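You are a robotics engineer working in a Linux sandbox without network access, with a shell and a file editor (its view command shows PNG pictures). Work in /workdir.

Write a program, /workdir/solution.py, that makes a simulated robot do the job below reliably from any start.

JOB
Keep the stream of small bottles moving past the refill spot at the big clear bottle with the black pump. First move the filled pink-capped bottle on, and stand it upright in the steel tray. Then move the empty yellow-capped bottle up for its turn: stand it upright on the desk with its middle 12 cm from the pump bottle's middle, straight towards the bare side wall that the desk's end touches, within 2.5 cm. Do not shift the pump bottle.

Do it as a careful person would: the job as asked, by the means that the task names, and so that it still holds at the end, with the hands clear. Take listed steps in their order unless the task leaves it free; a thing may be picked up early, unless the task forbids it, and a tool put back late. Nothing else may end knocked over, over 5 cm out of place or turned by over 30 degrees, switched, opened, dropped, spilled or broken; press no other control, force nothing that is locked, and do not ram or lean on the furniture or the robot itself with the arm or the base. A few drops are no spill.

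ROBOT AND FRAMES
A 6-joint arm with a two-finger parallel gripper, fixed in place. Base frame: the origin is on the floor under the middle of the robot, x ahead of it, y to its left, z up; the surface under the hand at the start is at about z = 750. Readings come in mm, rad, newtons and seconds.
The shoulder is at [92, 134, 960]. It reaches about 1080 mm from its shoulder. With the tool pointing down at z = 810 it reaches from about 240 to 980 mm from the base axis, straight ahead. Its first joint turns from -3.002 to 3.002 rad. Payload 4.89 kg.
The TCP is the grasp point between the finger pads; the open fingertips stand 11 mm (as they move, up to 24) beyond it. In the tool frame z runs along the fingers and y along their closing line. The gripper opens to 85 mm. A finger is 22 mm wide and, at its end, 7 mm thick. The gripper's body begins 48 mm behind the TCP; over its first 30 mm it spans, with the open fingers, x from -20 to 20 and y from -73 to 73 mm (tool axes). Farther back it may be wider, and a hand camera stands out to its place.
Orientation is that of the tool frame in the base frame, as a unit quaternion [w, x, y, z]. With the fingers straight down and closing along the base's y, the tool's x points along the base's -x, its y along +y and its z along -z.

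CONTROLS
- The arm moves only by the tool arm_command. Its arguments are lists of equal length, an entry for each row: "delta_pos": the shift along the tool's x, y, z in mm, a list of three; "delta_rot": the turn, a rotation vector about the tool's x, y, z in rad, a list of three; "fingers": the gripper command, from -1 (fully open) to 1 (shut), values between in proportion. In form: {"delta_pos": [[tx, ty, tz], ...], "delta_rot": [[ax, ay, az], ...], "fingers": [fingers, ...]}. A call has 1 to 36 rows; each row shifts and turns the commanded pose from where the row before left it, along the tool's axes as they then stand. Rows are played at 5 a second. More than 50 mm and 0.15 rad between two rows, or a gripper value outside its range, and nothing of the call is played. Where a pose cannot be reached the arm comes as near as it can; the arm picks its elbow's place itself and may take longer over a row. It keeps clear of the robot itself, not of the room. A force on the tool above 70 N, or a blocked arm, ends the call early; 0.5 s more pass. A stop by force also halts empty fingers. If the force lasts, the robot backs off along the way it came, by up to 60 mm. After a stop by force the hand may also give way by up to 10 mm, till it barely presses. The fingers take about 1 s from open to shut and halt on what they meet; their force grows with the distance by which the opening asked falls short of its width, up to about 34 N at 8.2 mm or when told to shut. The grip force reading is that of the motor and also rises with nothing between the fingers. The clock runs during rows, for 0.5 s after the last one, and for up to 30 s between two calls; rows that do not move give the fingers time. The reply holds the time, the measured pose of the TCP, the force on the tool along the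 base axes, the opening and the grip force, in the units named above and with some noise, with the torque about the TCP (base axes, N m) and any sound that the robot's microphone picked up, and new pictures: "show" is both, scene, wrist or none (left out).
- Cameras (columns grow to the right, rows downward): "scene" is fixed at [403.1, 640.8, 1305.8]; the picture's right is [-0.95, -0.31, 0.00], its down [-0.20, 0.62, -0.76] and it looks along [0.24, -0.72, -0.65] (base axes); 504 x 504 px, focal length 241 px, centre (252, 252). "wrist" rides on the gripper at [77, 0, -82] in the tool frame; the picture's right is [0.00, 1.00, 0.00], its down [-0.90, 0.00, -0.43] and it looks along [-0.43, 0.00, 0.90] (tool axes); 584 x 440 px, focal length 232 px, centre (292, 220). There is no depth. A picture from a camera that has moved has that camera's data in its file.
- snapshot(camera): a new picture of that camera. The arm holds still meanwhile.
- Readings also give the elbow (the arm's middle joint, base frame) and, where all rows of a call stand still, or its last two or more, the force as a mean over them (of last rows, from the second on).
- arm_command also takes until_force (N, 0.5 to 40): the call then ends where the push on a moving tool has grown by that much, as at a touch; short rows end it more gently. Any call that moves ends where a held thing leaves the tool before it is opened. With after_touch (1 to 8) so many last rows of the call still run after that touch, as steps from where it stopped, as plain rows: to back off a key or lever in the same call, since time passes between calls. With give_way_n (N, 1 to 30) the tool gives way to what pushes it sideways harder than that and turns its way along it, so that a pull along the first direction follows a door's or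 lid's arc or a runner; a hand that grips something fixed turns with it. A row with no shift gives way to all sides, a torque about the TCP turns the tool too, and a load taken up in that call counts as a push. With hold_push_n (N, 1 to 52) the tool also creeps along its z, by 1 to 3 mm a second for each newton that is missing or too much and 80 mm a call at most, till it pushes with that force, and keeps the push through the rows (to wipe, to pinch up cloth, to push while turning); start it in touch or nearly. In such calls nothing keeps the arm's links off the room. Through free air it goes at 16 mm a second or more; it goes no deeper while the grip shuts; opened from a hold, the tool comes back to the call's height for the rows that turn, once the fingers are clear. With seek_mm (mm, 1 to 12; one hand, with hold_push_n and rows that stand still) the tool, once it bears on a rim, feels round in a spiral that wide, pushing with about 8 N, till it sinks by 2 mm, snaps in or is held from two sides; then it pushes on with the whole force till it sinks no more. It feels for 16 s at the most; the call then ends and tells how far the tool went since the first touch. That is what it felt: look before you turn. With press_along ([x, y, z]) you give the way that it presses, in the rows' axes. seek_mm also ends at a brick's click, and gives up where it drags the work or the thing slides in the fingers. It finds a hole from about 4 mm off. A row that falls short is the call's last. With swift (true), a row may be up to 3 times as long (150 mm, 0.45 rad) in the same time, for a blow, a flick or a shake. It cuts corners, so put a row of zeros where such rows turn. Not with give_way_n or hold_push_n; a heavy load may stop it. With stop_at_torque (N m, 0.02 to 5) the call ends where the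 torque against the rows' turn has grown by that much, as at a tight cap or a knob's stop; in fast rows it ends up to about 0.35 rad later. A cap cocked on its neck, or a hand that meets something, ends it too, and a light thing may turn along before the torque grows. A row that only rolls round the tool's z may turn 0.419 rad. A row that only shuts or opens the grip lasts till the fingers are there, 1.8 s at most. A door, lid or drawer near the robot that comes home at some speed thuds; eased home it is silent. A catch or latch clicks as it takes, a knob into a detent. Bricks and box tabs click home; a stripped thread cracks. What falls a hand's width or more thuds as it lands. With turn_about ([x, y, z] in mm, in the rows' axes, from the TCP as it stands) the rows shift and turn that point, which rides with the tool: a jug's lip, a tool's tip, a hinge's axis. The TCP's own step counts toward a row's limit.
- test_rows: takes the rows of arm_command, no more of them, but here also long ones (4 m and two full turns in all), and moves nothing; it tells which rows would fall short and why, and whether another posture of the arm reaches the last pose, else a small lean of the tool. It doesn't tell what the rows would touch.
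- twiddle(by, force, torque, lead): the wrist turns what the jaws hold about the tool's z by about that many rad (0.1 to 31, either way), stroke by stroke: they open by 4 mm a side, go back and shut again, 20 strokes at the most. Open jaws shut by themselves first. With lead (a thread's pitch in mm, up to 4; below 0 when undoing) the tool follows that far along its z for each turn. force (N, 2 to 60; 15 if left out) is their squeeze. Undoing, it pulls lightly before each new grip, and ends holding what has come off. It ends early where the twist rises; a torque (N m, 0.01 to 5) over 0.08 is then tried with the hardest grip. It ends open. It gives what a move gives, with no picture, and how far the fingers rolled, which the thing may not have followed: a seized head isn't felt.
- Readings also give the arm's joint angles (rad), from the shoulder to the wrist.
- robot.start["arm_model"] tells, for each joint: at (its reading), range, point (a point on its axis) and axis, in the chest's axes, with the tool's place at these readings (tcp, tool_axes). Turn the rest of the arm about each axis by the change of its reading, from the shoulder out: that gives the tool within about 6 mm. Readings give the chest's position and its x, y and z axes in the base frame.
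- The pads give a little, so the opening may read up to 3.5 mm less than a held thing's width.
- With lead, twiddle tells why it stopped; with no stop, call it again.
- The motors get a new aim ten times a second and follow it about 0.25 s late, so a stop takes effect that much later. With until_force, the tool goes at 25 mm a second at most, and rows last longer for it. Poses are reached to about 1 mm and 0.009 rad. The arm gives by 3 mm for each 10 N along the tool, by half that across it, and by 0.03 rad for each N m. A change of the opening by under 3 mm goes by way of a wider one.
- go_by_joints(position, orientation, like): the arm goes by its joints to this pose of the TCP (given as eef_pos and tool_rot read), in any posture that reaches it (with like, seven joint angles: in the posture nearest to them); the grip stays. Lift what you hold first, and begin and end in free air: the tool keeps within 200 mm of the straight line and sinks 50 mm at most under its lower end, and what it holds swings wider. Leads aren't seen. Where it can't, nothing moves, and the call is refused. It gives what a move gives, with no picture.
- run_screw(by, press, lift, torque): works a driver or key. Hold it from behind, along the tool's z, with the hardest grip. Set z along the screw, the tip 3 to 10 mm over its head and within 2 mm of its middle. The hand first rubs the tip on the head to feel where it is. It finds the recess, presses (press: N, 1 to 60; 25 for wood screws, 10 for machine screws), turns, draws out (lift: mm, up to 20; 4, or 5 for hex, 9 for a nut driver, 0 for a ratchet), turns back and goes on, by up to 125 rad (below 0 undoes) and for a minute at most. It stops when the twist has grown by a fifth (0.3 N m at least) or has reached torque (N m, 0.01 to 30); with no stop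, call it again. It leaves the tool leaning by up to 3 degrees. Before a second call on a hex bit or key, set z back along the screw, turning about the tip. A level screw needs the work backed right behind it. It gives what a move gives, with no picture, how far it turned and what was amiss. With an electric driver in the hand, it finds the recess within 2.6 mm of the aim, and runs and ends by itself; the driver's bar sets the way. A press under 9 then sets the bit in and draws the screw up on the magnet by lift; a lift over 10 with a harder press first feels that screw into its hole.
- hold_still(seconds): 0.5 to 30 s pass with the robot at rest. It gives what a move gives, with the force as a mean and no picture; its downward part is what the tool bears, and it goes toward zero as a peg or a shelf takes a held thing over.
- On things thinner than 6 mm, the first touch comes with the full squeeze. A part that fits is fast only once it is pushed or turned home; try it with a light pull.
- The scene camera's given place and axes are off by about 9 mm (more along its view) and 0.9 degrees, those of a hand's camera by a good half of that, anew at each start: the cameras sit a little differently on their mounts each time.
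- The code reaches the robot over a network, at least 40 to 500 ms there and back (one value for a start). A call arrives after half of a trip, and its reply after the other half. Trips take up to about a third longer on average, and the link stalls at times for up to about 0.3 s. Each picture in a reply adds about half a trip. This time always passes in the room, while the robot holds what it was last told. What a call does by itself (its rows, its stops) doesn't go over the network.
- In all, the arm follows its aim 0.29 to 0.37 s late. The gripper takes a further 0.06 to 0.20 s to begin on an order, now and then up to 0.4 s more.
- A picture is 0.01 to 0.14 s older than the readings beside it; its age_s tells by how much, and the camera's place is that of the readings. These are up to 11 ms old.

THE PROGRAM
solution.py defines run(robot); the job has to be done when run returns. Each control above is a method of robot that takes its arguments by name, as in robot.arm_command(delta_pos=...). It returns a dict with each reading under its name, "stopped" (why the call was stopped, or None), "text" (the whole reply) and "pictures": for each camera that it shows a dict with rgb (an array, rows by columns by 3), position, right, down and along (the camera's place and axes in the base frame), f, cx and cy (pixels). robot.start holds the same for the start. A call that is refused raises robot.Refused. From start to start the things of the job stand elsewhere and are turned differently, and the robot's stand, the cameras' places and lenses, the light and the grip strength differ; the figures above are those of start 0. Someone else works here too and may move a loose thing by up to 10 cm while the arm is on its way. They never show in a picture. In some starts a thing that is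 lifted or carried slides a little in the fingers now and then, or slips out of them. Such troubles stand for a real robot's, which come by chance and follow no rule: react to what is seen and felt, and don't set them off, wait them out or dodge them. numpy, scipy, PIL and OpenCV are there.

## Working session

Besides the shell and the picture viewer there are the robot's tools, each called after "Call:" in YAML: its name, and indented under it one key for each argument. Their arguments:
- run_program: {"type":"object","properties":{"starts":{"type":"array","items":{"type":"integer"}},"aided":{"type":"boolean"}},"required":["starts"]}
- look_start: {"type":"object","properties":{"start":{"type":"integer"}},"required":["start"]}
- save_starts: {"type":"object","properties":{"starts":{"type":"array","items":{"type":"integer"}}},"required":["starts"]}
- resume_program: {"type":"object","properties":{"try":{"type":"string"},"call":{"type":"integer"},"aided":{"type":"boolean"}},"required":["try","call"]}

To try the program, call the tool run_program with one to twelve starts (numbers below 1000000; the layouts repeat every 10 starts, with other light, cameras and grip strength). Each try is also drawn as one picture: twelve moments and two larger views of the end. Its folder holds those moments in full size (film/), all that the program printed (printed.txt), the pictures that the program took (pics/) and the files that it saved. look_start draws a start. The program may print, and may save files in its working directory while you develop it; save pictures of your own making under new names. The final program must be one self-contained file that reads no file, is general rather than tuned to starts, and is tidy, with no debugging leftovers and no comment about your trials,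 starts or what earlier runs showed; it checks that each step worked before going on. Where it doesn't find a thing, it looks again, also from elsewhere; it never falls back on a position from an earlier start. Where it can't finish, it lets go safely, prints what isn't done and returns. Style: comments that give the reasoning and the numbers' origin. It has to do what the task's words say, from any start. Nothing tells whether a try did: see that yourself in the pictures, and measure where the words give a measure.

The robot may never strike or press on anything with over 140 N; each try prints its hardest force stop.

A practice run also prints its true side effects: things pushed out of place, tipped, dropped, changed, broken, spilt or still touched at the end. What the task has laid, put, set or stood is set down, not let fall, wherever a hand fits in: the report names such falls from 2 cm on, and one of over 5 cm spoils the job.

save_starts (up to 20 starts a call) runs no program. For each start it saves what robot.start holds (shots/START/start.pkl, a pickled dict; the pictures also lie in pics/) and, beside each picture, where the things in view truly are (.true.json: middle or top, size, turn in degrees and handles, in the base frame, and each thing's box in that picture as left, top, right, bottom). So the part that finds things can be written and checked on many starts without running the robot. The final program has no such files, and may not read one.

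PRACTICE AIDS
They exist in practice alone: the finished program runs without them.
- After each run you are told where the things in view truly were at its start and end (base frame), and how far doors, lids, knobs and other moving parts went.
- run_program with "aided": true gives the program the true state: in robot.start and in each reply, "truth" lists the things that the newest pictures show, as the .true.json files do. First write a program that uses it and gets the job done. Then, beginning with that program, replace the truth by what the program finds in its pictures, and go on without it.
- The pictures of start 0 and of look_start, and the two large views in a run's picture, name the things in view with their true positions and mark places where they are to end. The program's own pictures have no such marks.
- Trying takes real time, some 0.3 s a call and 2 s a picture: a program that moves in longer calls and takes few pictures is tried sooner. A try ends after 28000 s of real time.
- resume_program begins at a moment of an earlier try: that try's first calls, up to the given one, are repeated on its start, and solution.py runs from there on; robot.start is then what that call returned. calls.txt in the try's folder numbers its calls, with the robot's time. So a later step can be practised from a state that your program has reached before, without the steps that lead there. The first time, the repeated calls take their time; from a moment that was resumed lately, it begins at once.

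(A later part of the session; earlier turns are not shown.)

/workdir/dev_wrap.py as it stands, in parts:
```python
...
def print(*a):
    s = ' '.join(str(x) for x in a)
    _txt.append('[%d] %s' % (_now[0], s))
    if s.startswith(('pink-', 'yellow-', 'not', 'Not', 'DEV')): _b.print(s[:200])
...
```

```bash
cd /workdir && ls && wc -l core.py && cat core.py
```

```text
core.py
dev_col.py
dev_data.py
dev_kin.py
dev_list.py
dev_mont.py
dev_mount.py
dev_moved.py
dev_t1.py
dev_t2.py
dev_t2b.py
dev_t3.py
dev_t4.py
dev_t5.py
dev_wrap.py
mounts.pkl
obs.pkl
percep.py
pics
runs
shots
solution.py
start0
806 core.py
"""Stand the pink-capped bottle in the steel tray, then the yellow-capped one beside the pump bottle.

Everything is found with the wrist camera. Lengths are in mm and angles in degrees, in the base frame.
A pose is [x, y, z, heading, tilt]: the TCP, the compass direction that the hand faces, and how far
the fingers lean that way from straight down. The closing line is thus always level, as it has to be
to grip a standing bottle.
"""
from dataclasses import dataclass

import cv2
import numpy as np
from scipy.optimize import least_squares
from scipy.spatial.transform import Rotation

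# Given by the task.
DESK = 750.0
GOAL_DISTANCE = 120.0
FULL_OPENING = 85.0
CAMERA_IN_TOOL = np.array([77.0, 0.0, -82.0])

# Sizes of the things.
TRAY_SIZE = np.array([270.0, 170.0])  # over the rim; its flat floor is 30 smaller
TRAY_RIM, TRAY_FLOOR = 18.0, 3.0      # heights over the desk
PUMP_RADIUS, PUMP_HEIGHT = 45.0, 255.0  # a cylinder round the 82 x 43 bottle and its pump

REACH_LOW, REACH_HIGH = np.array([470.0, -700.0]), np.array([1130.0, 660.0])  # desk within reach
UP = np.array([0.0, 0.0, 1.0])
TRIES = 6  # per bottle: leaves room for a few slips and for things moved by someone else


@dataclass
class Bottle:
    colour: str
    diameter: float
    height: float      # to the top of the lid
    cap_height: float  # to the middle of the cap, which is 23 wide and 26 tall
    lift: float        # how high its foot is carried: low, so that a slip is only a short fall
    cap: np.ndarray = None  # where the cap's middle was last seen

    @property
    def grip_height(self):
        # The palm is 48 behind the TCP: this puts the pads on the body and leaves the lid free.
        return self.height - 43

    @property
    def standing(self):
        return self.cap[2] > DESK + (self.cap_height + self.diameter / 2) / 2


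class Retry(Exception):
    """A step did not work out; look again and start it over."""


class GiveUp(Exception):
    """The job cannot be finished."""


# ---------------------------------------------------------------- geometry

def unit(v):
    return v / np.linalg.norm(v, axis=-1, keepdims=True)


def level(heading):
    return np.array([np.cos(np.radians(heading)), np.sin(np.radians(heading)), 0.0])


def bearing(v):
    return np.degrees(np.arctan2(v[1], v[0]))


def apart(a, b):
    return np.linalg.norm(a[:2] - b[:2])


def tool_axes(heading, tilt):
    return Rotation.from_euler("ZY", np.stack([heading, 180.0 - tilt], -1), degrees=True).as_matrix()


def pose_at(point, heading, tilt):
    return np.r_[point, heading, tilt].astype(float)


def shifted(pose, up=0.0, back=0.0):
    """The pose raised, and drawn back along the fingers."""
    return pose + np.r_[up * UP - back * tool_axes(*pose[3:])[:, 2], 0, 0]


def camera_pose(place, heading, tilt):
    return pose_at(place - tool_axes(heading, tilt) @ CAMERA_IN_TOOL, heading, tilt)


def steps(route, stride):
    """Poses along a route, at most `stride` mm and 7.5 degrees apart (a row may turn 8.6)."""
    poses = []
    for a, b in zip(route, route[1:]):
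        count = max(np.linalg.norm(b[:3] - a[:3]) / stride, np.linalg.norm(b[3:] - a[3:]) / 7.5, 1)
        poses.extend(np.linspace(a, b, int(np.ceil(count)) + 1)[1:])
    return np.array(poses)


def grid(low, high, z, step):
    x, y = np.meshgrid(np.arange(low[0], high[0], step), np.arange(low[1], high[1], step), indexing="ij")
    return np.dstack([x, y, np.full(x.shape, z)])


# ---------------------------------------------------------------- seeing

class View:
    """A wrist picture, read at points in space.

    `mount` is the camera's unknown shift and turn on the hand. All views share that one array, so
    each of them gains from a later calibration.
    """

    def __init__(self, picture, opening, mount):
        self.mount = mount
        self.given_place = np.array(picture["position"], float)
        self.given_axes = np.column_stack([picture[k] for k in ("right", "down", "along")])
        self.f = picture["f"]
        self.centre = np.array([picture["cx"], picture["cy"]]) - 0.5

        rgb = cv2.GaussianBlur(picture["rgb"].astype(np.float32) / 255, (0, 0), 0.7)
        red, green, blue = cv2.split(rgb)
        _, redness, yellowness = cv2.split(cv2.cvtColor(rgb, cv2.COLOR_RGB2Lab))
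        # Layers are only ever compared between neighbouring spots, which cancels light and colour cast.
        layers = {
            "pink": redness - 0.2 * yellowness,    # both less what the orange-brown wood has of them
            "yellow": yellowness - 0.5 * redness,
            "dark": -np.log(rgb.max(axis=2) + 0.05),
            "white": np.log(rgb.min(axis=2) + 0.05),
            "wood": (red + green - 2 * blue) / (red + green + 2 * blue + 0.08),  # steel, wall: 0 or less
        }
        # The fingers fill the picture from row 252 on, but for a gap between or beside them.
        rows, columns = np.indices(red.shape)
        aside = np.abs(columns - picture["cx"])
        gap = (aside < 50) & (rows < 330) if opening > 60 else (aside > 75) & (rows < 300)
        free = (rows < 252) | gap
        self.layers = {k: np.where(free, v, np.nan).astype(np.float32) for k, v in layers.items()}

    def camera(self, mount=None):
        mount = self.mount if mount is None else mount
        return (self.given_place + self.given_axes @ mount[:3],
                self.given_axes @ Rotation.from_rotvec(mount[3:]).as_matrix())

    def project(self, points, mount=None):
        place, axes = self.camera(mount)
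        local = (points - place) @ axes
        return self.centre + self.f * local[..., :2] / np.maximum(local[..., 2:], 1.0)

    def ray(self, pixel):
        place, axes = self.camera()
        return place, unit(axes @ np.r_[(pixel - self.centre) / self.f, 1.0])

    def sample(self, layer, points):
        """The layer's values at a 2-D array of points; NaN where the picture does not show them."""
        return cv2.remap(self.layers[layer], self.project(points).astype(np.float32), None,
                         cv2.INTER_LINEAR, borderMode=cv2.BORDER_CONSTANT, borderValue=np.nan)

    def across(self, points):
        """The level and the rising direction at right angles to the line of sight."""
        sight = unit(points - self.camera()[0])
        side = unit(np.cross(sight, UP))
        return side, np.cross(side, sight)


def mean_seen(values, least=1):
    """Mean over views, of those that show the spot; fewer than `least` of them weaken it."""
    values = np.array(values)
    return np.nansum(values, axis=0) / np.maximum(np.isfinite(values).sum(axis=0), least)


def peak(points, score):
    index = np.unravel_index(score.argmax(), score.shape)
    return points[index], score[index]


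def find_cap(view, colour, points, least=12.0):
    """The pixel of the cap's middle, searched for on a grid of points, or None.

    A cap is a 23 mm spot of its colour with less of it all round, which wood grain, curtain and
    reflections are not. It stands out by 20 to 40 Lab units, they by under 10.
    """
    side, rise = view.across(points)

    def ring(width, height, count):
        return np.array([view.sample(colour, points + width * np.cos(a) * side + height * np.sin(a) * rise)
                         for a in np.arange(count) * 2 * np.pi / count])

    inner, outer = ring(6, 7, 6), np.sort(ring(18, 23, 12), axis=0)
    contrast = (inner.mean(axis=0) + inner.min(axis=0)) / 2 - outer[-3:].mean(axis=0)
    point, score = peak(points, np.nan_to_num(contrast))
    if score < least:
        return None

    # The middle of its outline, in a patch seen square on; opening by 10 mm takes off the lid's hinge.
    side, rise = view.across(point)
    a, b = np.meshgrid(*[np.arange(-26, 26.1, 0.5)] * 2)
    points = point + a[..., None] * side + b[..., None] * rise
    patch, radius = view.sample(colour, points), np.hypot(a / 19, b / 23)
    own = np.nanmedian(patch[radius < 0.4])
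    around = np.nanpercentile(patch[(radius > 0.95) & (radius < 1.15)], 75)
    outline = ((patch > around + 0.4 * (own - around)) & (radius < 1.1)).astype(np.uint8)
    outline = cv2.morphologyEx(outline, cv2.MORPH_CLOSE, np.ones((5, 5), np.uint8))
    outline = cv2.morphologyEx(outline, cv2.MORPH_OPEN, cv2.getStructuringElement(cv2.MORPH_ELLIPSE, (21, 21)))
    return view.project(points[outline > 0].mean(axis=0)) if outline.any() else None


def off_ray(point, view, pixel):
    place, direction = view.ray(pixel)
    return np.linalg.norm(np.cross(point - place, direction))


def triangulate(sightings):
    """The point nearest to the rays of (view, pixel) pairs, and the widest miss."""
    rays = [view.ray(pixel) for view, pixel in sightings]
    across = [np.eye(3) - np.outer(direction, direction) for _, direction in rays]
    point = np.linalg.solve(sum(across), sum(m @ place for m, (place, _) in zip(across, rays)))
    return point, max(off_ray(point, *sighting) for sighting in sightings)


class Calibration:
    """Learns the camera's mount from standing caps, each seen from several sides at its known height."""

    SPREAD = np.array([4.0, 4.0, 6.0, 0.007, 0.007, 0.007])  # the mount's stated error, mm and rad

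    def __init__(self):
        self.mount = np.zeros(6)
        self.caps = []

    def add(self, sightings, guess, z):
        """Takes in one more cap and returns its place."""
        self.caps.append((sightings, np.r_[guess[:2], z]))

        def misfit(unknowns):
            mount, places = unknowns[:6], unknowns[6:].reshape(-1, 3)
            errors = [mount / self.SPREAD]
            for place, (seen, start) in zip(places, self.caps):
                errors.append([(place[2] - start[2]) / 2.0])  # 2 mm: it may stand on the tray's floor
                errors.extend((view.project(place, mount) - pixel) / 0.6 for view, pixel in seen)
            return np.concatenate(errors)

        first = np.concatenate([self.mount] + [start for _, start in self.caps])
        solved = least_squares(misfit, first, loss="soft_l1", x_scale="jac").x
        self.mount[:] = solved[:6]
        return solved[-3:]


def upright_contrast(view, layer, feet, side, inside, outside):
    """How well an upright, symmetric pattern fits at each foot point.

    `inside` and `outside` list (distance along `side`, height) spots where the layer is to be high and
    low. The worse half of each counts, so a part of the pattern alone does not pass.
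    """
    def worse_half(spots, sign):
        spots = {(mirror * s, h) for s, h in spots for mirror in (-1, 1)}
        values = np.sort([sign * view.sample(layer, feet + s * side + h * UP) for s, h in spots], axis=0)
        return np.where(np.isnan(values[-1]), np.nan, values[:(len(spots) + 1) // 2].mean(axis=0))

    return worse_half(inside, 1) + worse_half(outside, -1)


def find_pump(views, feet):
    """The pump bottle's foot point and a score (log contrast), from the black pump on its axis.

    The pump's collar is 29 wide and 190 to 215 over the desk, with a thin stem over it and the head at 247.
    """
    black = [(7, 197), (7, 209), (0, 203), (0, 218), (0, 247)]
    beside = [(23, 197), (23, 211), (19, 231), (0, 267), (0, 179)]
    scores = [upright_contrast(v, "dark", feet, v.across(feet)[0], black, beside) for v in views]
    return peak(feet, cv2.GaussianBlur(mean_seen(scores, least=2), (0, 0), 0.8))


def label_contrast(view, feet, facing):
    """The fit of the white label's lower end: 76 wide, from 55 over the desk, 21 before the axis."""
    paper = [(30, 74), (15, 74), (0, 61), (0, 74)]
    beside = [(48, 74), (25, 48), (12, 48)]
    return np.nan_to_num(upright_contrast(view, "white", feet + 21 * level(facing), level(facing + 90),
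                                          paper, beside))


def find_tray(views, low, high, yaws, step):
    """The tray's middle, its yaw and a score (0 to 1): the rectangle with wood outside and none inside.

    What the steel mirrors changes from view to view, but it is never the wood's colour. Glare on the
    desk isn't either, but that moves with the view and has no four straight sides.
    """
    pad = int(176 / step)  # half the tray's diagonal and a band's width
    points = grid(low - pad * step, high + pad * step, DESK + TRAY_RIM, step)
    maps = np.array([np.clip(view.sample("wood", points) / 0.2, 0, 1) for view in views])
    wood, seen = np.nansum(maps, axis=0), np.isfinite(maps).sum(axis=0).astype(np.float32)
    offsets = grid([-pad * step] * 2, [(pad + 0.5) * step] * 2, 0.0, step)
    inner = np.s_[pad:-pad, pad:-pad]

    def share_of_wood(band):
        kernel = (band / band.sum()).astype(np.float32)
        cover = cv2.filter2D(seen, -1, kernel)[inner]
        return cv2.filter2D(wood, -1, kernel)[inner] / np.where(cover > 0.25, cover, np.nan)

    fits = []
    for yaw in yaws:
        local = offsets @ level(yaw), offsets @ level(yaw + 90)
        sides = []
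        for axis in (0, 1):
            straight = np.abs(local[1 - axis]) < TRAY_SIZE[1 - axis] / 2 - 20  # the corners are round
            for sign in (-1, 1):
                beyond = sign * local[axis] - TRAY_SIZE[axis] / 2
                sides.append(share_of_wood(straight & (np.abs(beyond - 8) <= 8))
                             - share_of_wood(straight & (np.abs(beyond + 8) <= 8)))
        # Averaging roots favours four fair sides over one strong edge.
        middle, score = peak(points[inner], np.sqrt(np.maximum(np.nan_to_num(sides), 0)).mean(axis=0) ** 2)
        fits.append((middle, yaw, score))
    return max(fits, key=lambda fit: fit[2])


def find_wall(views):
    """The side wall's direction, its distance from the base and a score.

    It is the long straight line on the robot's right where the wood ends and the blue-grey wall begins.
    """
    outward, along = np.meshgrid(np.arange(250, 900, 2.0), np.arange(-230, 231, 8.0), indexing="ij")
    fits = []
    for heading in np.arange(-120, -60, 0.5):
        normal = level(heading)
        points = [850, 0, DESK] + outward[..., None] * normal + along[..., None] * level(heading + 90)
        wood = np.array([view.sample("wood", points) for view in views])
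        drop = mean_seen(np.clip(wood[:, :-4] - wood[:, 4:], -0.2, 0.2) / 0.2).mean(axis=1)
        point, score = peak(points[2:-2, 0], drop)
        fits.append((normal, normal @ point, score))
    return max(fits, key=lambda fit: fit[2])


# ---------------------------------------------------------------- keeping clear

def arm_balls(poses, opening):
    """Balls that cover hand and arm at each pose: middles, radii, and by how much each pose is out of reach.

    The hand's sizes are those of the task's text, the links' those of robot.start["arm_model"].
    """
    finger = opening / 2 + 4
< truncated lines 366-530 >
...al)]
            drawn_in = (high[0] + high[1]) / 2 * [0.8, 0.8, 1, 1, 1]
            routes += [high + [goal], [drawn_in, goal], [shifted(start, back=80), high[1], goal]]
        # A detour has to buy clearance: 1 mm of way counts as much as 1 mm inside the margin.
        _, route = min(((self.room.cost([start] + r) + 40 * len(steps([start] + r, 40)), r) for r in routes),
                       key=lambda option: option[0])
        if not self.arm.move(route):
            raise Retry(f"the arm was stopped on its way ({self.arm.reply['stopped']})")

    def look_from(self, pose):
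        self.travel(pose)
        return self.arm.look()

    def look_twice(self, target, stands, spread):
        """Two views of a point, from headings `spread` apart and with room for the arm.

        `stands` lists (distance, slant of the line of sight from the vertical), the best first. The hand
        is tilted 18 less than that line, which keeps the point out of the fingers' part of the picture.
        """
        def options(turn):
            heading = bearing(target) + turn
            for rank, (distance, slant) in enumerate(stands):
                place = target - distance * tool_axes(heading, slant)[:, 2]
                pose = camera_pose(place, heading, slant - 18)
                hidden = self.room.pump is not None and apart(target, self.room.pump) > PUMP_RADIUS and any(
                    apart(p, self.room.pump) < PUMP_RADIUS + 15 and p[2] < DESK + PUMP_HEIGHT
                    for p in np.linspace(target, place, 12))
                yield self.room.cost([pose]) + 100 * rank + 2000 * hidden + 0.05 * turn ** 2, pose

        best = {turn: min(options(turn), key=lambda option: option[0]) for turn in range(-100, 101, 10)}
        poses = cheapest([(best[t][0] + best[t + spread][0], [best[t][1], best[t + spread][1]])
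                          for t in best if t + spread in best], "look closely")
        poses.sort(key=lambda pose: np.linalg.norm(pose - self.arm.pose))
        return [self.look_from(pose) for pose in poses]

    def fix_cap(self, bottle, views, points):
        """Places the cap from two or more views of it. Returns False if they do not agree."""
        sightings = [(view, find_cap(view, bottle.colour, points)) for view in views]
        sightings = [(view, pixel) for view, pixel in sightings if pixel is not None]
        if not sightings:
            return False
        if len(sightings) > 1:
            point, miss = triangulate(sightings)
            # 12 mm is what the mount's error can make; more means that it was moved between the views.
            if miss < 12 and DESK - 25 < point[2] < DESK + bottle.cap_height + 35:
                bottle.cap = point
                if bottle.standing:
                    bottle.cap = self.calibration.add(sightings, point, DESK + bottle.cap_height)
                return True
        # The newest view alone still tells where to look next.
        view, pixel = sightings[-1]
        place, direction = view.ray(pixel)
        bottle.cap = place + direction * (DESK + bottle.cap_height - place[2]) / direction[2]
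        return False

    def survey(self, wanted):
        """Finds the wanted bottle, the tray, the pump bottle and the wall, from ever other places."""
        room = self.room
        wanted.cap = None
        views = []
        for overview in self.OVERVIEWS:
            new = [self.look_from(camera_pose(np.array(o[:3]), *o[3:])) for o in overview]
            views += new
            for bottle in room.bottles:
                self.fix_cap(bottle, new, grid(REACH_LOW, REACH_HIGH, DESK + bottle.cap_height, 5))

            normal, distance, score = find_wall(views)
            if score > 0.3:
                room.wall_normal, room.wall_distance = normal, distance
            pump, score = find_pump(new, grid(REACH_LOW, REACH_HIGH, DESK, 4))
            if score > 0.15:
                room.pump = pump
            tray, yaw, score = find_tray(views, REACH_LOW, REACH_HIGH, range(-90, 90, 6), 8)
            if score > 0.2:
                room.tray, room.tray_yaw = tray, yaw

            found = {"the side wall": room.wall_normal, "the pump bottle": room.pump, "the tray": room.tray,
                     f"the {wanted.colour} cap": wanted.cap}
            missing = [name for name, place in found.items() if place is None]
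            if not missing:
                return
        raise GiveUp("could not find " + " or ".join(missing))

    def locate(self, bottle):
        """Measures the bottle's place from close by, where its cap is well lit. Returns the views."""
        for attempt in range(5):
            if bottle.cap is None or attempt in (2, 4):
                self.survey(bottle)
            stands = [(230, 25), (260, 36), (340, 30), (380, 40)][attempt % 2:]
            views = self.look_twice(bottle.cap, stands, spread=80)
            # The search covers a move by someone else (100) and the roll after a fall.
            if self.fix_cap(bottle, views, grid(bottle.cap - 200, bottle.cap + 200, DESK + 65, 2.5)):
                return views
        raise GiveUp(f"could not make out where the {bottle.colour}-capped bottle is")

    def update_tray(self, views):
        """Fits the tray again near its last place. Returns False if the views do not show it."""
        room = self.room
        tray, yaw, score = find_tray(views, room.tray - 130, room.tray + 130, room.tray_yaw + np.arange(-30, 31, 3), 4)
        if score > 0.15:
            room.tray, room.tray_yaw = tray, yaw
        return score > 0.15

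    def measure_tray(self):
        for _ in range(2):
            if self.update_tray(self.look_twice(self.room.tray, [(400, 35), (450, 45)], spread=40)):
                return
            self.survey(self.pink)
        raise GiveUp("lost sight of the tray")

    def measure_pump(self):
        room = self.room
        for _ in range(3):
            views = self.look_twice(room.pump + 225 * UP, [(300, 68), (360, 64)], spread=50)
            pump, score = find_pump(views, grid(room.pump - 150, room.pump + 150, DESK, 2))
            if score > 0.4:
                room.pump = pump
                # The label is all that the camera can see of this bottle while the hand carries another.
                score, facing = max((sum(label_contrast(v, pump[None, None], facing).item() for v in views), facing)
                                    for facing in range(110, 251, 4))
                room.label_facing = facing if score > 0.5 else None
                return
            self.survey(self.yellow)
        raise GiveUp("lost sight of the pump bottle")

    def pump_stayed(self):
        room = self.room
        if room.label_facing is None:
            return True
        feet = grid(room.pump - 130, room.pump + 130, DESK, 3)
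        foot, score = peak(feet, cv2.GaussianBlur(label_contrast(self.arm.look(), feet, room.label_facing), (0, 0), 1))
        print('label', foot - room.pump, score, room.label_facing)
        return score > 0.15 and apart(foot, room.pump) < 25

    # ------------------------------------------------------------ handling

    def plan_transfer(self, bottle, spot):
        """The poses at which to grip the bottle and to put it on the spot.

        Both share a tilt, so the bottle stays upright. About 40 degrees gives the reach that the far
        part of the desk needs, and keeps the hand's body back from wall and pump bottle.
        """
        room = self.room

        def best(point, tilt, opening):
            poses = [(turn, pose_at([*point[:2], room.floor_under(point) + bottle.grip_height],
                                    bearing(point) + turn, tilt)) for turn in range(-80, 81, 5)]
            return min(((room.cost([shifted(pose, up=40, back=70), pose], opening, bottle) + 0.1 * turn ** 2, pose)
                        for turn, pose in poses), key=lambda option: option[0])

        options = []
        for tilt in (40, 33, 48):
            pick_cost, pick = best(bottle.cap, tilt, bottle.diameter + 38)
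            put_cost, put = best(spot, tilt, bottle.diameter + 22)
            options.append((pick_cost + put_cost + 100 * abs(tilt - 40), (pick, put)))
        return cheapest(options, f"move the {bottle.colour}-capped bottle")

    def holds(self, bottle):
        return -4.5 < self.arm.width - bottle.diameter < 2.5  # the pads give by up to 3.5

    def pick_up(self, bottle, pose, check):
        arm = self.arm
        self.travel(shifted(pose, up=40, back=70))
        arm.open_to(bottle.diameter + 38)
        if check:
            # A last look, as it may have been moved. The hand shades the cap here: take a fainter spot.
            view = arm.look()
            pixel = find_cap(view, bottle.colour, grid(bottle.cap - 40, bottle.cap + 40, bottle.cap[2], 2), least=6)
            print('pre', None if pixel is None else off_ray(bottle.cap, view, pixel))
            if pixel is None or off_ray(bottle.cap, view, pixel) > 8:
                raise Retry("the cap is not where it was")
        if not arm.move([shifted(pose, back=45), pose], stride=20):
            self.let_go(bottle)
            raise Retry("the hand met something on its way to the bottle")
        arm.open_to(0)
        if not self.holds(bottle):
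            self.let_go(bottle)
            raise Retry("the fingers did not close on the bottle's body")

    def carry(self, bottle, route):
        """Moves the held bottle, gently. If it slips, leaves it on the desk there to be picked up anew."""
        arm = self.arm
        if arm.move(route, stride=20) and self.holds(bottle):
            return
        print('slip', arm.reply['text'])
        if arm.width > 10:
            self.set_down(bottle)
        else:
            # Rise before opening: the bottle may be standing right beside the fingers.
            bottle.cap = np.r_[arm.pose[:2], DESK + bottle.cap_height]
            arm.move([shifted(arm.pose, up=90)], stride=20)
        raise Retry("the bottle slipped, or was stopped on its way")

    def carry_to(self, bottle, goal):
        """Carries the bottle level to a pose, round what is in the way, or else over it."""
        start = self.arm.pose
        routes = [(0, [goal]), (20000, [shifted(start, up=100), shifted(goal, up=100), goal])]
        # Detours keep as far from the desk's front edge as the ends do, so a slip never ends on the floor.
        inward = np.cross(UP, self.room.wall_normal)
        sideways = level(bearing(goal - start) + 90)
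        for offset in (-200, -130, -70, 70, 130, 200):
            middle = (start + goal) / 2 + np.r_[offset * sideways, 0, 0]
            if middle[:3] @ inward > min(start[:3] @ inward, goal[:3] @ inward):
                routes.append((3 * abs(offset), [middle, goal]))
        try:
            route = cheapest([(extra + self.room.cost([start] + r, bottle.diameter, bottle, held=True), r)
                              for extra, r in routes], "carry the bottle")
        except Retry:
            self.set_down(bottle)
            raise
        self.carry(bottle, route)

    def set_down(self, bottle):
        """Lowers the bottle until it bears on what is under it, wherever it has slid to, and lets go."""
        arm = self.arm
        expected = self.room.floor_under(arm.pose[:3]) + bottle.grip_height
        for _ in range(4):
            before = arm.pose
            arm.move([shifted(before, up=expected - 12 - before[2])], stride=4, until_force=3)
            # A touch well over the expected height counts only if a second try gets no lower.
            if arm.pose[2] < expected + 4 or before[2] - arm.pose[2] < 2:
                break
        print('down', arm.pose[2] - expected, arm.width)
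        bottle.cap = np.r_[arm.pose[:2], DESK + bottle.cap_height]
        self.let_go(bottle)

    def let_go(self, bottle):
        # Opened only part of the way and drawn back along the fingers, the hand stays slim.
        arm = self.arm
        arm.open_to(max(bottle.diameter + 22, arm.width))
        arm.move([shifted(arm.pose, back=90)], stride=20)

    # ------------------------------------------------------------ the two steps

    def tray_spot(self):
        return self.room.tray

    def pump_spot(self):
        return self.room.pump + GOAL_DISTANCE * self.room.wall_normal

    def pink_is_placed(self):
        self.measure_tray()
        return self.room.in_tray(self.pink.cap) > 15 + self.pink.diameter / 2 + 3  # wholly on the flat floor

    def yellow_is_placed(self):
        self.measure_pump()
        return apart(self.yellow.cap, self.pump_spot()) < 12  # half of what is allowed

    def bring_pink(self, put):
        """From over the tray's middle, checks that the tray is still there, and follows it if not."""
        for _ in range(3):
            self.carry_to(self.pink, shifted(put, up=self.pink.lift - TRAY_FLOOR))
            seen = self.update_tray([self.arm.look()])
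            print('over tray', seen, self.room.tray[:2] - put[:2], self.room.tray_yaw)
            if self.room.in_tray(put[:3]) > 55:
                return
            put = np.r_[self.room.tray[:2], put[2:]]

    def bring_yellow(self, put):
        """Stops short of the spot to check that the pump bottle is still there, then goes straight in."""
        over = shifted(put, up=self.yellow.lift)
        self.carry_to(self.yellow, over - np.r_[130 * level(put[3]), 0, 0])
        if not self.pump_stayed():
            self.set_down(self.yellow)
            raise Retry("the pump bottle is not where it was")
        self.carry(self.yellow, [over])

    def place(self, bottle, spot, is_placed, bring):
        """Works on a bottle until it is seen standing at its spot."""
        for attempt in range(TRIES + 1):
            try:
                self.arm.open_to(FULL_OPENING)
                self.locate(bottle)
                print('located', bottle.colour, bottle.cap, self.calibration.mount)
                if not bottle.standing:
                    raise GiveUp("lying")
                if is_placed():
                    return
                print('spot', spot())
                pick, put = self.plan_transfer(bottle, spot())
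                print('plan', pick, put)
                self.pick_up(bottle, pick, True)
                self.carry(bottle, [shifted(pick, up=bottle.lift)])
                bring(put)
                self.set_down(bottle)
            except Retry as reason:
                print(f"{bottle.colour}-capped bottle: {reason}")
        raise GiveUp(f"the {bottle.colour}-capped bottle is not in place after {TRIES} tries")

    def work(self):
        self.survey(self.pink)
        self.place(self.pink, self.tray_spot, self.pink_is_placed, self.bring_pink)
        self.place(self.yellow, self.pump_spot, self.yellow_is_placed, self.bring_yellow)


def run(robot):
    job = Job(robot)
    try:
        job.work()
        print("done")
    except (GiveUp, Retry) as reason:
        print("not done:", reason)
```

```bash
cd /workdir && cat dev_wrap.py dev_t5.py dev_data.py dev_mont.py dev_kin.py; ls runs
```

```text
# ---- development logging
import builtins as _b, pickle as _p, traceback as _tb
np.set_printoptions(precision=1, suppress=True, linewidth=200)
_run = run
_txt = []
_now = [0]
def print(*a):
    s = ' '.join(str(x) for x in a)
    _txt.append('[%d] %s' % (_now[0], s))
    if s.startswith(('pink-', 'yellow-', 'not', 'Not', 'DEV')): _b.print(s[:200])
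class _Proxy:
    def __init__(s, r): s.r = r; s.start = r.start; s.Refused = r.Refused; s.log = []
    def __getattr__(s, k):
        f = getattr(s.r, k)
        def g(**kw):
            rep = f(**kw); _now[0] += 1
            s.log.append(dict(call=k, kw=kw, rep={a: b for a, b in rep.items()}))
            return rep
        return g
def run(robot):
    px = _Proxy(robot)
    try: _run(px)
    except Exception: _b.print(_tb.format_exc()[-900:])
    finally:
        _p.dump(px.log, open('calls.pkl', 'wb')); open('dev.txt', 'w').write('\n'.join(_txt) + '\n')
from dev_data import *
import core,time
from core import *
import dev_kin
for p,h,t in [((958,-390,812),10,40),((600,-497,812),-70,40),((1040,-390,812),10,40)]:
    m,r,ex=arm_balls(np.array([[*p,h,t]],float),60);print(m[0,-1],m[0,-2],ex)
for n,L in logs():
    T=np.array(L[3]['truth'][PUMP]['centre']);TT=np.array(L[12]['truth'][TRAY]['centre'])
    class R: start=None
    job=Job(R)
    V=lambda idx:[View(L[i]['pics']['wrist'],L[i]['width'],job.calibration.mount) for i in idx]
    t=time.time();new=V((1,2,3));s='%-3s'%n
    for b,nm in((job.pink,PINK),(job.yellow,YEL)):
        ok=job.fix_cap(b,new,grid(REACH_LOW,REACH_HIGH,DESK+b.cap_height,5));s+=' %d%s'%(ok,(b.cap-L[3]['truth'][nm]['centre'])[:2])
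    nn,d,sc=find_wall(new);s+=' wall %.1f %.0f %.2f'%(bearing(nn),(d-850*nn[0])/nn[1],sc)
    p,sc=find_pump(new,grid(REACH_LOW,REACH_HIGH,DESK,4));s+=' pump %s %.2f'%((p-T)[:2],sc)
    p,yaw,sc=find_tray(new,REACH_LOW,REACH_HIGH,range(-90,90,6),8);s+=' tray %s %d %.2f t%.1f'%((p-TT)[:2],yaw,sc,time.time()-t)
    for b,nm,idx in((job.pink,PINK,(4,5)),(job.yellow,YEL,(15,16))):
        ok=job.fix_cap(b,V(idx),grid(b.cap-200,b.cap+200,DESK+65,2.5));s+=' %d%s'%(ok,(b.cap-L[3]['truth'][nm]['centre'])[:2])
    p,sc=find_pump(V((13,14)),grid(T-150.5,T+150,DESK,2));s+=' pump %s %.2f'%((p-T)[:2],sc)
    p,yaw,sc=find_tray(V((10,)),TT-130,TT+130,range(-30,31,3),4);s+=' over %s %d %.2f'%((p-TT)[:2],yaw,sc)
    print(s)
import pickle,glob,numpy as np,cv2
np.set_printoptions(precision=1,suppress=True,linewidth=200)
PINK,YEL,TRAY,PUMP='pink-capped travel bottle','tall yellow-capped travel bottle','steel tray','lens solution bottle'
def logs(pat='runs/004_*'):
    for d in sorted(glob.glob(pat)):
        yield d.split('start')[-1],pickle.load(open(d+'/log.pkl','rb'))
def proj(c,P):
    d=np.asarray(P)-c['position'];z=d@c['along']
    return np.array([c['cx']+c['f']*(d@c['right'])/z,c['cy']+c['f']*(d@c['down'])/z]),z
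import pickle,sys,numpy as np,cv2
from PIL import Image
def mont(ims,cols,name,labels=None,scale=1):
    ims=[np.ascontiguousarray(i).copy() for i in ims]
    if labels:
        for im,l in zip(ims,labels): cv2.putText(im,str(l),(5,20),0,.6,(0,255,0),2)
    while len(ims)%cols: ims.append(np.zeros_like(ims[0]))
    M=np.vstack([np.hstack(ims[i:i+cols]) for i in range(0,len(ims),cols)])
    if scale!=1: M=cv2.resize(M,None,fx=scale,fy=scale,interpolation=cv2.INTER_AREA if scale<1 else cv2.INTER_CUBIC)
    Image.fromarray(M).save(name)
if __name__=='__main__':
    L=pickle.load(open(sys.argv[1]+'/log.pkl','rb'))
    idx=eval(sys.argv[2])
    mont([L[i]['pics']['wrist']['rgb'][::-1,::-1] for i in idx],3,sys.argv[3],[f"{i} {L[i]['tag']}" for i in idx])
import pickle,json
import numpy as np
from scipy.spatial.transform import Rotation as Ro
from scipy.optimize import least_squares
np.set_printoptions(precision=1,suppress=True,linewidth=200)
s=pickle.load(open('shots/0/start.pkl','rb'))
m=s['arm_model'];ch=np.array(s['chest position'])
def fk(q):
    R=np.eye(3);t=np.zeros(3);pts=[]
    for a,p,ax,qq in zip(m['at'],m['point'],m['axis'],q):
        p=np.array(p);pts.append(R@p+t+ch)
        r=Ro.from_rotvec(np.array(ax)*(qq-a)).as_matrix()
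        t=t+R@(p-r@p);R=R@r
    return R@m['tcp']+t+ch,R@np.array(m['tool_axes']).T,pts
def frame(h,t):
    return Ro.from_euler('ZY',[h,180-t],degrees=True).as_matrix()
def ik(p,R):
    idx=[0,1,3,4,5,6]
    def full(x):
        q=np.zeros(7);q[idx]=x;return q
    def f(x):
        a,b,_=fk(full(x));return np.r_[a-p,200*Ro.from_matrix(b@R.T).as_rotvec()]
    x0=np.array(m['at'])[idx];x0[0]=np.arctan2(p[1],p[0])-.2
    rg=np.array(m['range'])[idx]
    r=least_squares(f,x0,bounds=(rg[:,0],rg[:,1]))
    return full(r.x),np.linalg.norm(r.fun)
if __name__=='__main__':
    print(frame(0,30))
    for p,h,t in [((958,-390,812),0,30),((958,-390,812),10,35),((958,-390,812),10,40),((958,-390,812),20,40),((1040,-390,812),10,40),((1040,-390,812),0,45),((958,-390,900),10,40),((858,-397,812),10,40),((858,-397,812),0,40),((858,-397,812),-10,40),((600,-497,812),-90,40),((600,-497,812),-70,40),((600,-497,812),-50,40),((600,-497,950),-70,40),((584,-384,812),-30,40),((653,-80,812),0,40),((550,-80,812),0,40),((932,250,800),15,40),((850,418,800),20,40)]:
        q,e=ik(np.array(p),frame(h,t));P=fk(q)[2]
        print(p,h,t,'err %.1f'%e,np.round(q,2).tolist(),'elbow',P[3],'w1',P[4],'w2',P[5],'w3',P[6])
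def bp(c,u,v,z):
    d=c['along']+c['right']*(u-c['cx'])/c['f']+c['down']*(v-c['cy'])/c['f']
    return c['position']+d*(z-c['position'][2])/d[2]
002_start7
003_start0
003_start7
004_start1
004_start10
004_start11
004_start12
004_start17
004_start2
004_start3
004_start4
004_start5
004_start6
004_start8
004_start9
```

```bash
cd /workdir && sed -n 358,535p core.py
```

```text
    # Upper arm and forearm add up to 817; folded closer than 200 the hand gets in the arm's way.
    excess = np.maximum(np.maximum(span - 808, 200 - span), 0)
    middles = np.concatenate([middles, second_joint[:, None], first_joint[:, None]], axis=1)
    return middles, np.r_[hand[:, 3], 55, 62], excess


class Room:
    """What is known to stand about, and what it costs to come near it."""

    BLOCKED = 1e5

    def __init__(self, bottles):
        self.bottles = bottles
        self.wall_normal = self.wall_distance = None
        self.pump = self.label_facing = None
        self.tray = self.tray_yaw = None

    def in_tray(self, points):
        """How far inside the tray's outline points are (negative: outside)."""
        local = (points - self.tray) @ np.column_stack([level(self.tray_yaw), level(self.tray_yaw + 90)])
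        return (TRAY_SIZE / 2 - np.abs(local)).min(axis=-1)

    def floor_under(self, point):
        return DESK + (TRAY_FLOOR if self.in_tray(point) > 0 else 0)

    def distance_to_things(self, points, ignore=None):
        posts = [(b.cap, 18, b.cap[2] + 15) if b.standing else (b.cap, b.height, DESK + b.diameter)
                 for b in self.bottles if b.cap is not None and b is not ignore]
        if self.pump is not None:
            posts.append((self.pump, PUMP_RADIUS, DESK + PUMP_HEIGHT))
        distance = np.full(points.shape[:-1], np.inf)
        for middle, radius, top in posts:
            beside = np.linalg.norm(points[..., :2] - middle[:2], axis=-1) - radius
            above = points[..., 2] - top
            distance = np.minimum(distance, np.where(above > 0, np.hypot(np.maximum(beside, 0), above), beside))
        if self.wall_normal is not None:
            distance = np.minimum(distance, self.wall_distance - points @ self.wall_normal)
        return distance

    def cost(self, route, opening=FULL_OPENING, ignore=None, held=False):
        """Grows as the arm comes within 35 mm of anything on the route; BLOCKED or more if it cannot pass.

        `ignore` is the bottle being worked on, and `held` says that it hangs from the hand.
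        """
        poses = steps(route, 25) if len(route) > 1 else np.array(route)
        middles, radii, excess = arm_balls(poses, opening)
        gap = self.distance_to_things(middles, ignore) - radii
        # Heights are known better than places, so half the margin will do over desk and tray.
        ground = np.full(gap.shape, DESK)
        if self.tray is not None:
            inside = self.in_tray(middles)
            ground += np.where(inside > 15 + radii, TRAY_FLOOR, np.where(inside > -radii, TRAY_RIM, 0))
        gap = np.minimum(gap, 2 * (middles[..., 2] - radii - ground))
        if held:
            foot = poses[:, None, :3] - (ignore.grip_height - ignore.diameter / 2) * UP
            gap = np.hstack([gap, self.distance_to_things(foot, ignore) - ignore.diameter / 2])
        costs = (np.maximum(35 - gap, 0) ** 2).sum(axis=1)
        costs += self.BLOCKED * (np.maximum(-gap.min(axis=1), 0) + excess)
        return costs.max() + costs.mean()


def cheapest(options, what):
    """The plan of the cheapest (cost, plan) pair."""
    cost, plan = min(options, key=lambda option: option[0])
    if cost >= Room.BLOCKED:
        raise Retry(f"no clear way to {what}")
    return plan


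# ---------------------------------------------------------------- moving

class Arm:
    def __init__(self, robot, mount):
        self.robot, self.mount = robot, mount
        self.reply = robot.start
        self.heading = 0.0    # as last commanded: the reading cannot tell +190 from -170
        self.fingers = -1.0

    @property
    def axes(self):
        w, x, y, z = self.reply["tool_rot"]
        return Rotation.from_quat([x, y, z, w]).as_matrix()

    @property
    def pose(self):
        axes = self.axes
        heading = self.heading + (bearing(axes[:, 1]) - 90 - self.heading + 180) % 360 - 180
        tilt = np.degrees(np.arctan2(axes[:, 2] @ level(heading), -axes[2, 2]))
        return pose_at(self.reply["eef_pos"], heading, tilt)

    @property
    def width(self):
        return self.reply["width"]

    def move(self, route, stride=40, **options):
        """Follows the route at `stride` mm a row. Returns False if the robot stopped on the way."""
        poses = steps([self.pose] + list(route), stride)
        for first in range(0, len(poses), 35):  # a call takes 36 rows; the last one lets the arm settle
            place, axes = self.pose[:3], self.axes
            shifts, turns = [], []
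            for pose in poses[first:first + 35]:
                new_axes = tool_axes(*pose[3:])
                shifts.append((axes.T @ (pose[:3] - place)).tolist())
                turns.append(Rotation.from_matrix(axes.T @ new_axes).as_rotvec().tolist())
                place, axes, self.heading = pose[:3], new_axes, pose[3]
            self.reply = self.robot.arm_command(
                delta_pos=shifts + [[0, 0, 0]], delta_rot=turns + [[0, 0, 0]],
                fingers=[self.fingers] * (len(shifts) + 1), **options)
            if self.reply["stopped"] or np.linalg.norm(self.pose[:3] - place) > 15:
                return False
        return True

    def open_to(self, opening):
        self.fingers = float(1 - 2 * min(opening, FULL_OPENING) / FULL_OPENING)
        self.reply = self.robot.arm_command(delta_pos=[[0, 0, 0]], delta_rot=[[0, 0, 0]], fingers=[self.fingers])

    def look(self):
        self.reply = self.robot.snapshot(camera="wrist")
        return View(self.reply["pictures"]["wrist"], self.width, self.mount)


# ---------------------------------------------------------------- the job

class Job:
    # Camera place, heading and tilt for overviews: high over the desk's front, where the whole work area,
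    # pump included, lies clear of the fingers. The later sets are for what the first one misses.
    OVERVIEWS = [
        [(420, 300, 1200, -20, 38), (400, 0, 1200, 0, 38), (430, -220, 1200, -10, 32)],
        [(540, -220, 1180, 15, 38), (520, 60, 1170, -15, 40), (540, 330, 1180, -5, 38)],
        [(470, 200, 1180, 20, 15), (450, -150, 1180, -35, 15), (620, -100, 1250, -10, 25)],
    ]

    def __init__(self, robot):
        # The pink bottle has to clear the tray's rim, and either one a slide in the fingers of 15 or so.
        self.pink = Bottle("pink", diameter=28, height=90, cap_height=76, lift=38)
        self.yellow = Bottle("yellow", diameter=35, height=103, cap_height=89, lift=25)
        self.room = Room([self.pink, self.yellow])
        self.calibration = Calibration()
        self.arm = Arm(robot, self.calibration.mount)

    # ------------------------------------------------------------ getting about and looking

    def travel(self, goal):
        """Takes the empty hand to a pose: straight, or round or over what is in the way."""
        start = self.arm.pose
        routes = [[goal]]
        for z in (max(start[2], goal[2]), DESK + 200, DESK + PUMP_HEIGHT + 80):
            high = [shifted(pose, up=max(z - pose[2], 0)) for pose in (start, goal)]
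            drawn_in = (high[0] + high[1]) / 2 * [0.8, 0.8, 1, 1, 1]
            routes += [high + [goal], [drawn_in, goal], [shifted(start, back=80), high[1], goal]]
        # A detour has to buy clearance: 1 mm of way counts as much as 1 mm inside the margin.
        _, route = min(((self.room.cost([start] + r) + 40 * len(steps([start] + r, 40)), r) for r in routes),
                       key=lambda option: option[0])
        if not self.arm.move(route):
            raise Retry(f"the arm was stopped on its way ({self.arm.reply['stopped']})")

    def look_from(self, pose):
        self.travel(pose)
        return self.arm.look()

    def look_twice(self, target, stands, spread):
        """Two views of a point, from headings `spread` apart and with room for the arm.

        `stands` lists (distance, slant of the line of sight from the vertical), the best first. The hand
        is tilted 18 less than that line, which keeps the point out of the fingers' part of the picture.
        """
        def options(turn):
            heading = bearing(target) + turn
            for rank, (distance, slant) in enumerate(stands):
                place = target - distance * tool_axes(heading, slant)[:, 2]
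                pose = camera_pose(place, heading, slant - 18)
                hidden = self.room.pump is not None and apart(target, self.room.pump) > PUMP_RADIUS and any(
                    apart(p, self.room.pump) < PUMP_RADIUS + 15 and p[2] < DESK + PUMP_HEIGHT
                    for p in np.linspace(target, place, 12))
                yield self.room.cost([pose]) + 100 * rank + 2000 * hidden + 0.05 * turn ** 2, pose

        best = {turn: min(options(turn), key=lambda option: option[0]) for turn in range(-100, 101, 10)}
        poses = cheapest([(best[t][0] + best[t + spread][0], [best[t][1], best[t + spread][1]])
```

```bash
cd /workdir && sed -n 335,362p core.py; python -c "
import pickle
s=pickle.load(open('shots/0/start.pkl','rb'));print(s.keys());print(s['arm_model'])"
```

```text
def arm_balls(poses, opening):
    """Balls that cover hand and arm at each pose: middles, radii, and by how much each pose is out of reach.

    The hand's sizes are those of the task's text, the links' those of robot.start["arm_model"].
    """
    finger = opening / 2 + 4
    hand = [(0, sign * y, z, r) for sign in (-1, 1)
            for y, z, r in ((finger, 8, 11), (finger + 2, -14, 12), (finger + 10, -36, 14), (54, -62, 20))]
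    hand += [(0, 0, -88, 40), (0, 0, -135, 42), (0, 0, -190, 45), (0, 0, -242, 60),
             (*CAMERA_IN_TOOL, 22), (52, 0, -108, 20)]
    hand = np.array(hand, float)
    axes = tool_axes(poses[:, 3], poses[:, 4])
    middles = poses[:, None, :3] + hand[:, :3] @ axes.transpose(0, 2, 1)

    # The last two joints' axes meet 242 behind the TCP and 148 left of the plane that the arm swings in.
    wrist = poses[:, :3] - 242 * axes[:, :, 2]
    swing = np.arctan2(wrist[:, 1], wrist[:, 0]) - np.arcsin(148 / np.maximum(np.hypot(*wrist.T[:2]), 148))
    ahead = np.column_stack([np.cos(swing), np.sin(swing), np.zeros(len(swing))])
    left = np.cross(UP, ahead)
    second_joint = wrist - 100 * unit(np.cross(axes[:, :, 2], left))
    first_joint = second_joint - 127 * left
    shoulder = 92 * ahead + 21 * left + 960 * UP
    span = np.linalg.norm(first_joint - shoulder, axis=1)
    # Upper arm and forearm add up to 817; folded closer than 200 the hand gets in the arm's way.
    excess = np.maximum(np.maximum(span - 808, 200 - span), 0)
    middles = np.concatenate([middles, second_joint[:, None], first_joint[:, None]], axis=1)
    return middles, np.r_[hand[:, 3], 55, 62], excess

dict_keys(['stopped', 'text', 'time', 'eef_pos', 'tool_rot', 'contact_force', 'moment', 'width', 'gripper_force', 'joint angles', 'elbow', 'chest position', 'chest axes', 'pictures', 'arm_model'])
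{'at': [-0.23405, 0.02566, 0.0, 1.87152, 1.89717, 1.5708, -0.23335], 'range': [[-2.96706, 2.96706], [-1.65806, 1.95477], [0.0, 0.0], [0.03491, 2.86234], [-1.15192, 4.76475], [-2.96706, 2.96706], [-3.05433, 3.05433]], 'point': [[60.0, 0.0, 0.0], [92.0, 134.2, 0.0], [92.0, 134.2, 0.0], [72.2, 4.3, 424.9], [433.4, -81.8, 299.2], [462.9, 41.7, 299.2], [560.1, 18.5, 199.2]], 'axis': [[0.0, 0.0, 1.0], [0.2319, 0.9727, 0.0], [0.0, 0.0, 0.0], [0.2319, 0.9727, 0.0], [-0.2319, -0.9727, 0.0], [-0.9727, 0.2319, 0.0], [0.0, 0.0, -1.0]], 'slides': [False, False, False, False, False, False, False], 'tcp': [560.1, 18.5, 57.1], 'tool_axes': [[-1.0, 0.0006, 0.0], [0.0006, 1.0, 0.0], [0.0, 0.0, -1.0]]}
```

Call:
run_program:
  starts: [0]
  aided: true

```text
start 0: the program ran to its end; ended at 4 s after 2 calls; force stops 0; side effects: none; picture: runs/005_start0/film.png
truly, at the start (base frame, mm): pink-capped travel bottle middle [700.0, -111.0, 790.0], turned -90.0 degrees; steel tray top [800.0, 119.0, 753.0], turned -2.0 degrees; tall yellow-capped travel bottle middle [600.0, -497.0, 797.0], turned -79.0 degrees; desk top top [860.0, -20.0, 750.0], turned -90.0 degrees; lens solution bottle middle [858.0, -277.0, 856.0], turned -83.0 degrees; bottle cap middle [700.0, -111.0, 824.0], turned -90.0 degrees; steel tray middle [800.0, 119.0, 759.0], turned 0.0 degrees; pump head middle [858.0, -275.0, 998.0], slid to -0.0 (shut 0.0, open 13.0); screw pump middle [858.0, -277.0, 865.0], turned -83.0 degrees
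truly, at the end (base frame, mm): pink-capped travel bottle middle [700.0, -111.0, 790.0], turned -90.0 degrees; steel tray top [800.0, 119.0, 753.0], turned -2.0 degrees; tall yellow-capped travel bottle middle [600.0, -497.0, 797.0], turned -79.0 degrees; desk top top [860.0, -20.0, 750.0], turned -90.0 degrees; lens solution bottle middle [858.0, -277.0, 856.0], turned -83.0 degrees
truly, parts that move: pump head slides from 0 (shut) to 13 (open) mm: -0 at the start, -0 to -0 on the way, -0 at the end
Traceback (most recent call last):
  File "solution.py", line 830, in run
    try: _run(px)
         ~~~~^^^^
  File "solution.py", line 803, in run
    job.work()
    ~~~~~~~~^^
  File "solution.py", line 795, in work
    self.survey(self.pink)
    ~~~~~~~~~~~^^^^^^^^^^^
  File "solution.py", line 566, in survey
    new = [self.look_from(camera_pose(np.array(o[:3]), *o[3:])) for o in overview]
           ~~~~~~~~~~~~~~^^^^^^^^^^^^^^^^^^^^^^^^^^^^^^^^^^^^^^
  File "solution.py", line 516, in look_from
    return self.arm.look()
           ~~~~~~~~~~~~~^^
  File "solution.py", line 476, in look
    return View(self.reply["pictures"]["wrist"], self.width, self.mount)
                                                 ^^^^^^^^^^
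  File "solution.py", line 450, in width
    return self.reply["width"]
           ~~~~~~~~~~^^^^^^^^^
KeyError: 'width'
```

```bash
cd /workdir && python -c "
import pickle
L=pickle.load(open('runs/005_start0/calls.pkl','rb'))
for e in L: print(e['call'], list(e['rep'].keys()), e['rep']['text'][:600]); print({k:v for k,v in e['rep']['pictures'].get('wrist',{}).items() if k!='rgb'})"
```

```text
arm_command ['stopped', 'text', 'time', 'eef_pos', 'tool_rot', 'contact_force', 'moment', 'width', 'gripper_force', 'joint angles', 'elbow', "joints allow a turn about the tool's z of", 'chest position', 'chest axes', 'truth', 'pictures'] time: 2.8
eef_pos: [524.3, 262.8, 1183.5]
tool_rot: [0.321, 0.164, 0.931, -0.057]
contact_force: [-0.6, -0.3, 0.2]
moment: [-0.01, -0.02, 0.04]
width: 85.2
gripper_force: 0.1
joint angles: [0.468, -0.106, 0.0, 1.82, 2.206, 2.037, 0.696]
elbow: [15.0, -15.7, 1383.1]
joints allow a turn about the tool's z of: [2.269, -3.665]
chest position: [-0.2, -0.1, 960.1]
chest axes: [[1.0, 0.0, 0.0], [0.0, 1.0, 0.0], [0.0, 0.0, 1.0]]
{}
snapshot ['stopped', 'text', 'taken', 'truth', 'pictures'] taken
{'position': array([ 420.4,  300.3, 1200.6]), 'right': array([ 3.409e-01,  9.401e-01, -9.000e-04]), 'down': array([ 0.4183, -0.1508,  0.8957]), 'along': array([ 0.8419, -0.3057, -0.4447]), 'f': 231.8, 'cx': 292.0, 'cy': 220.0, 'age_s': 0.034}
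```

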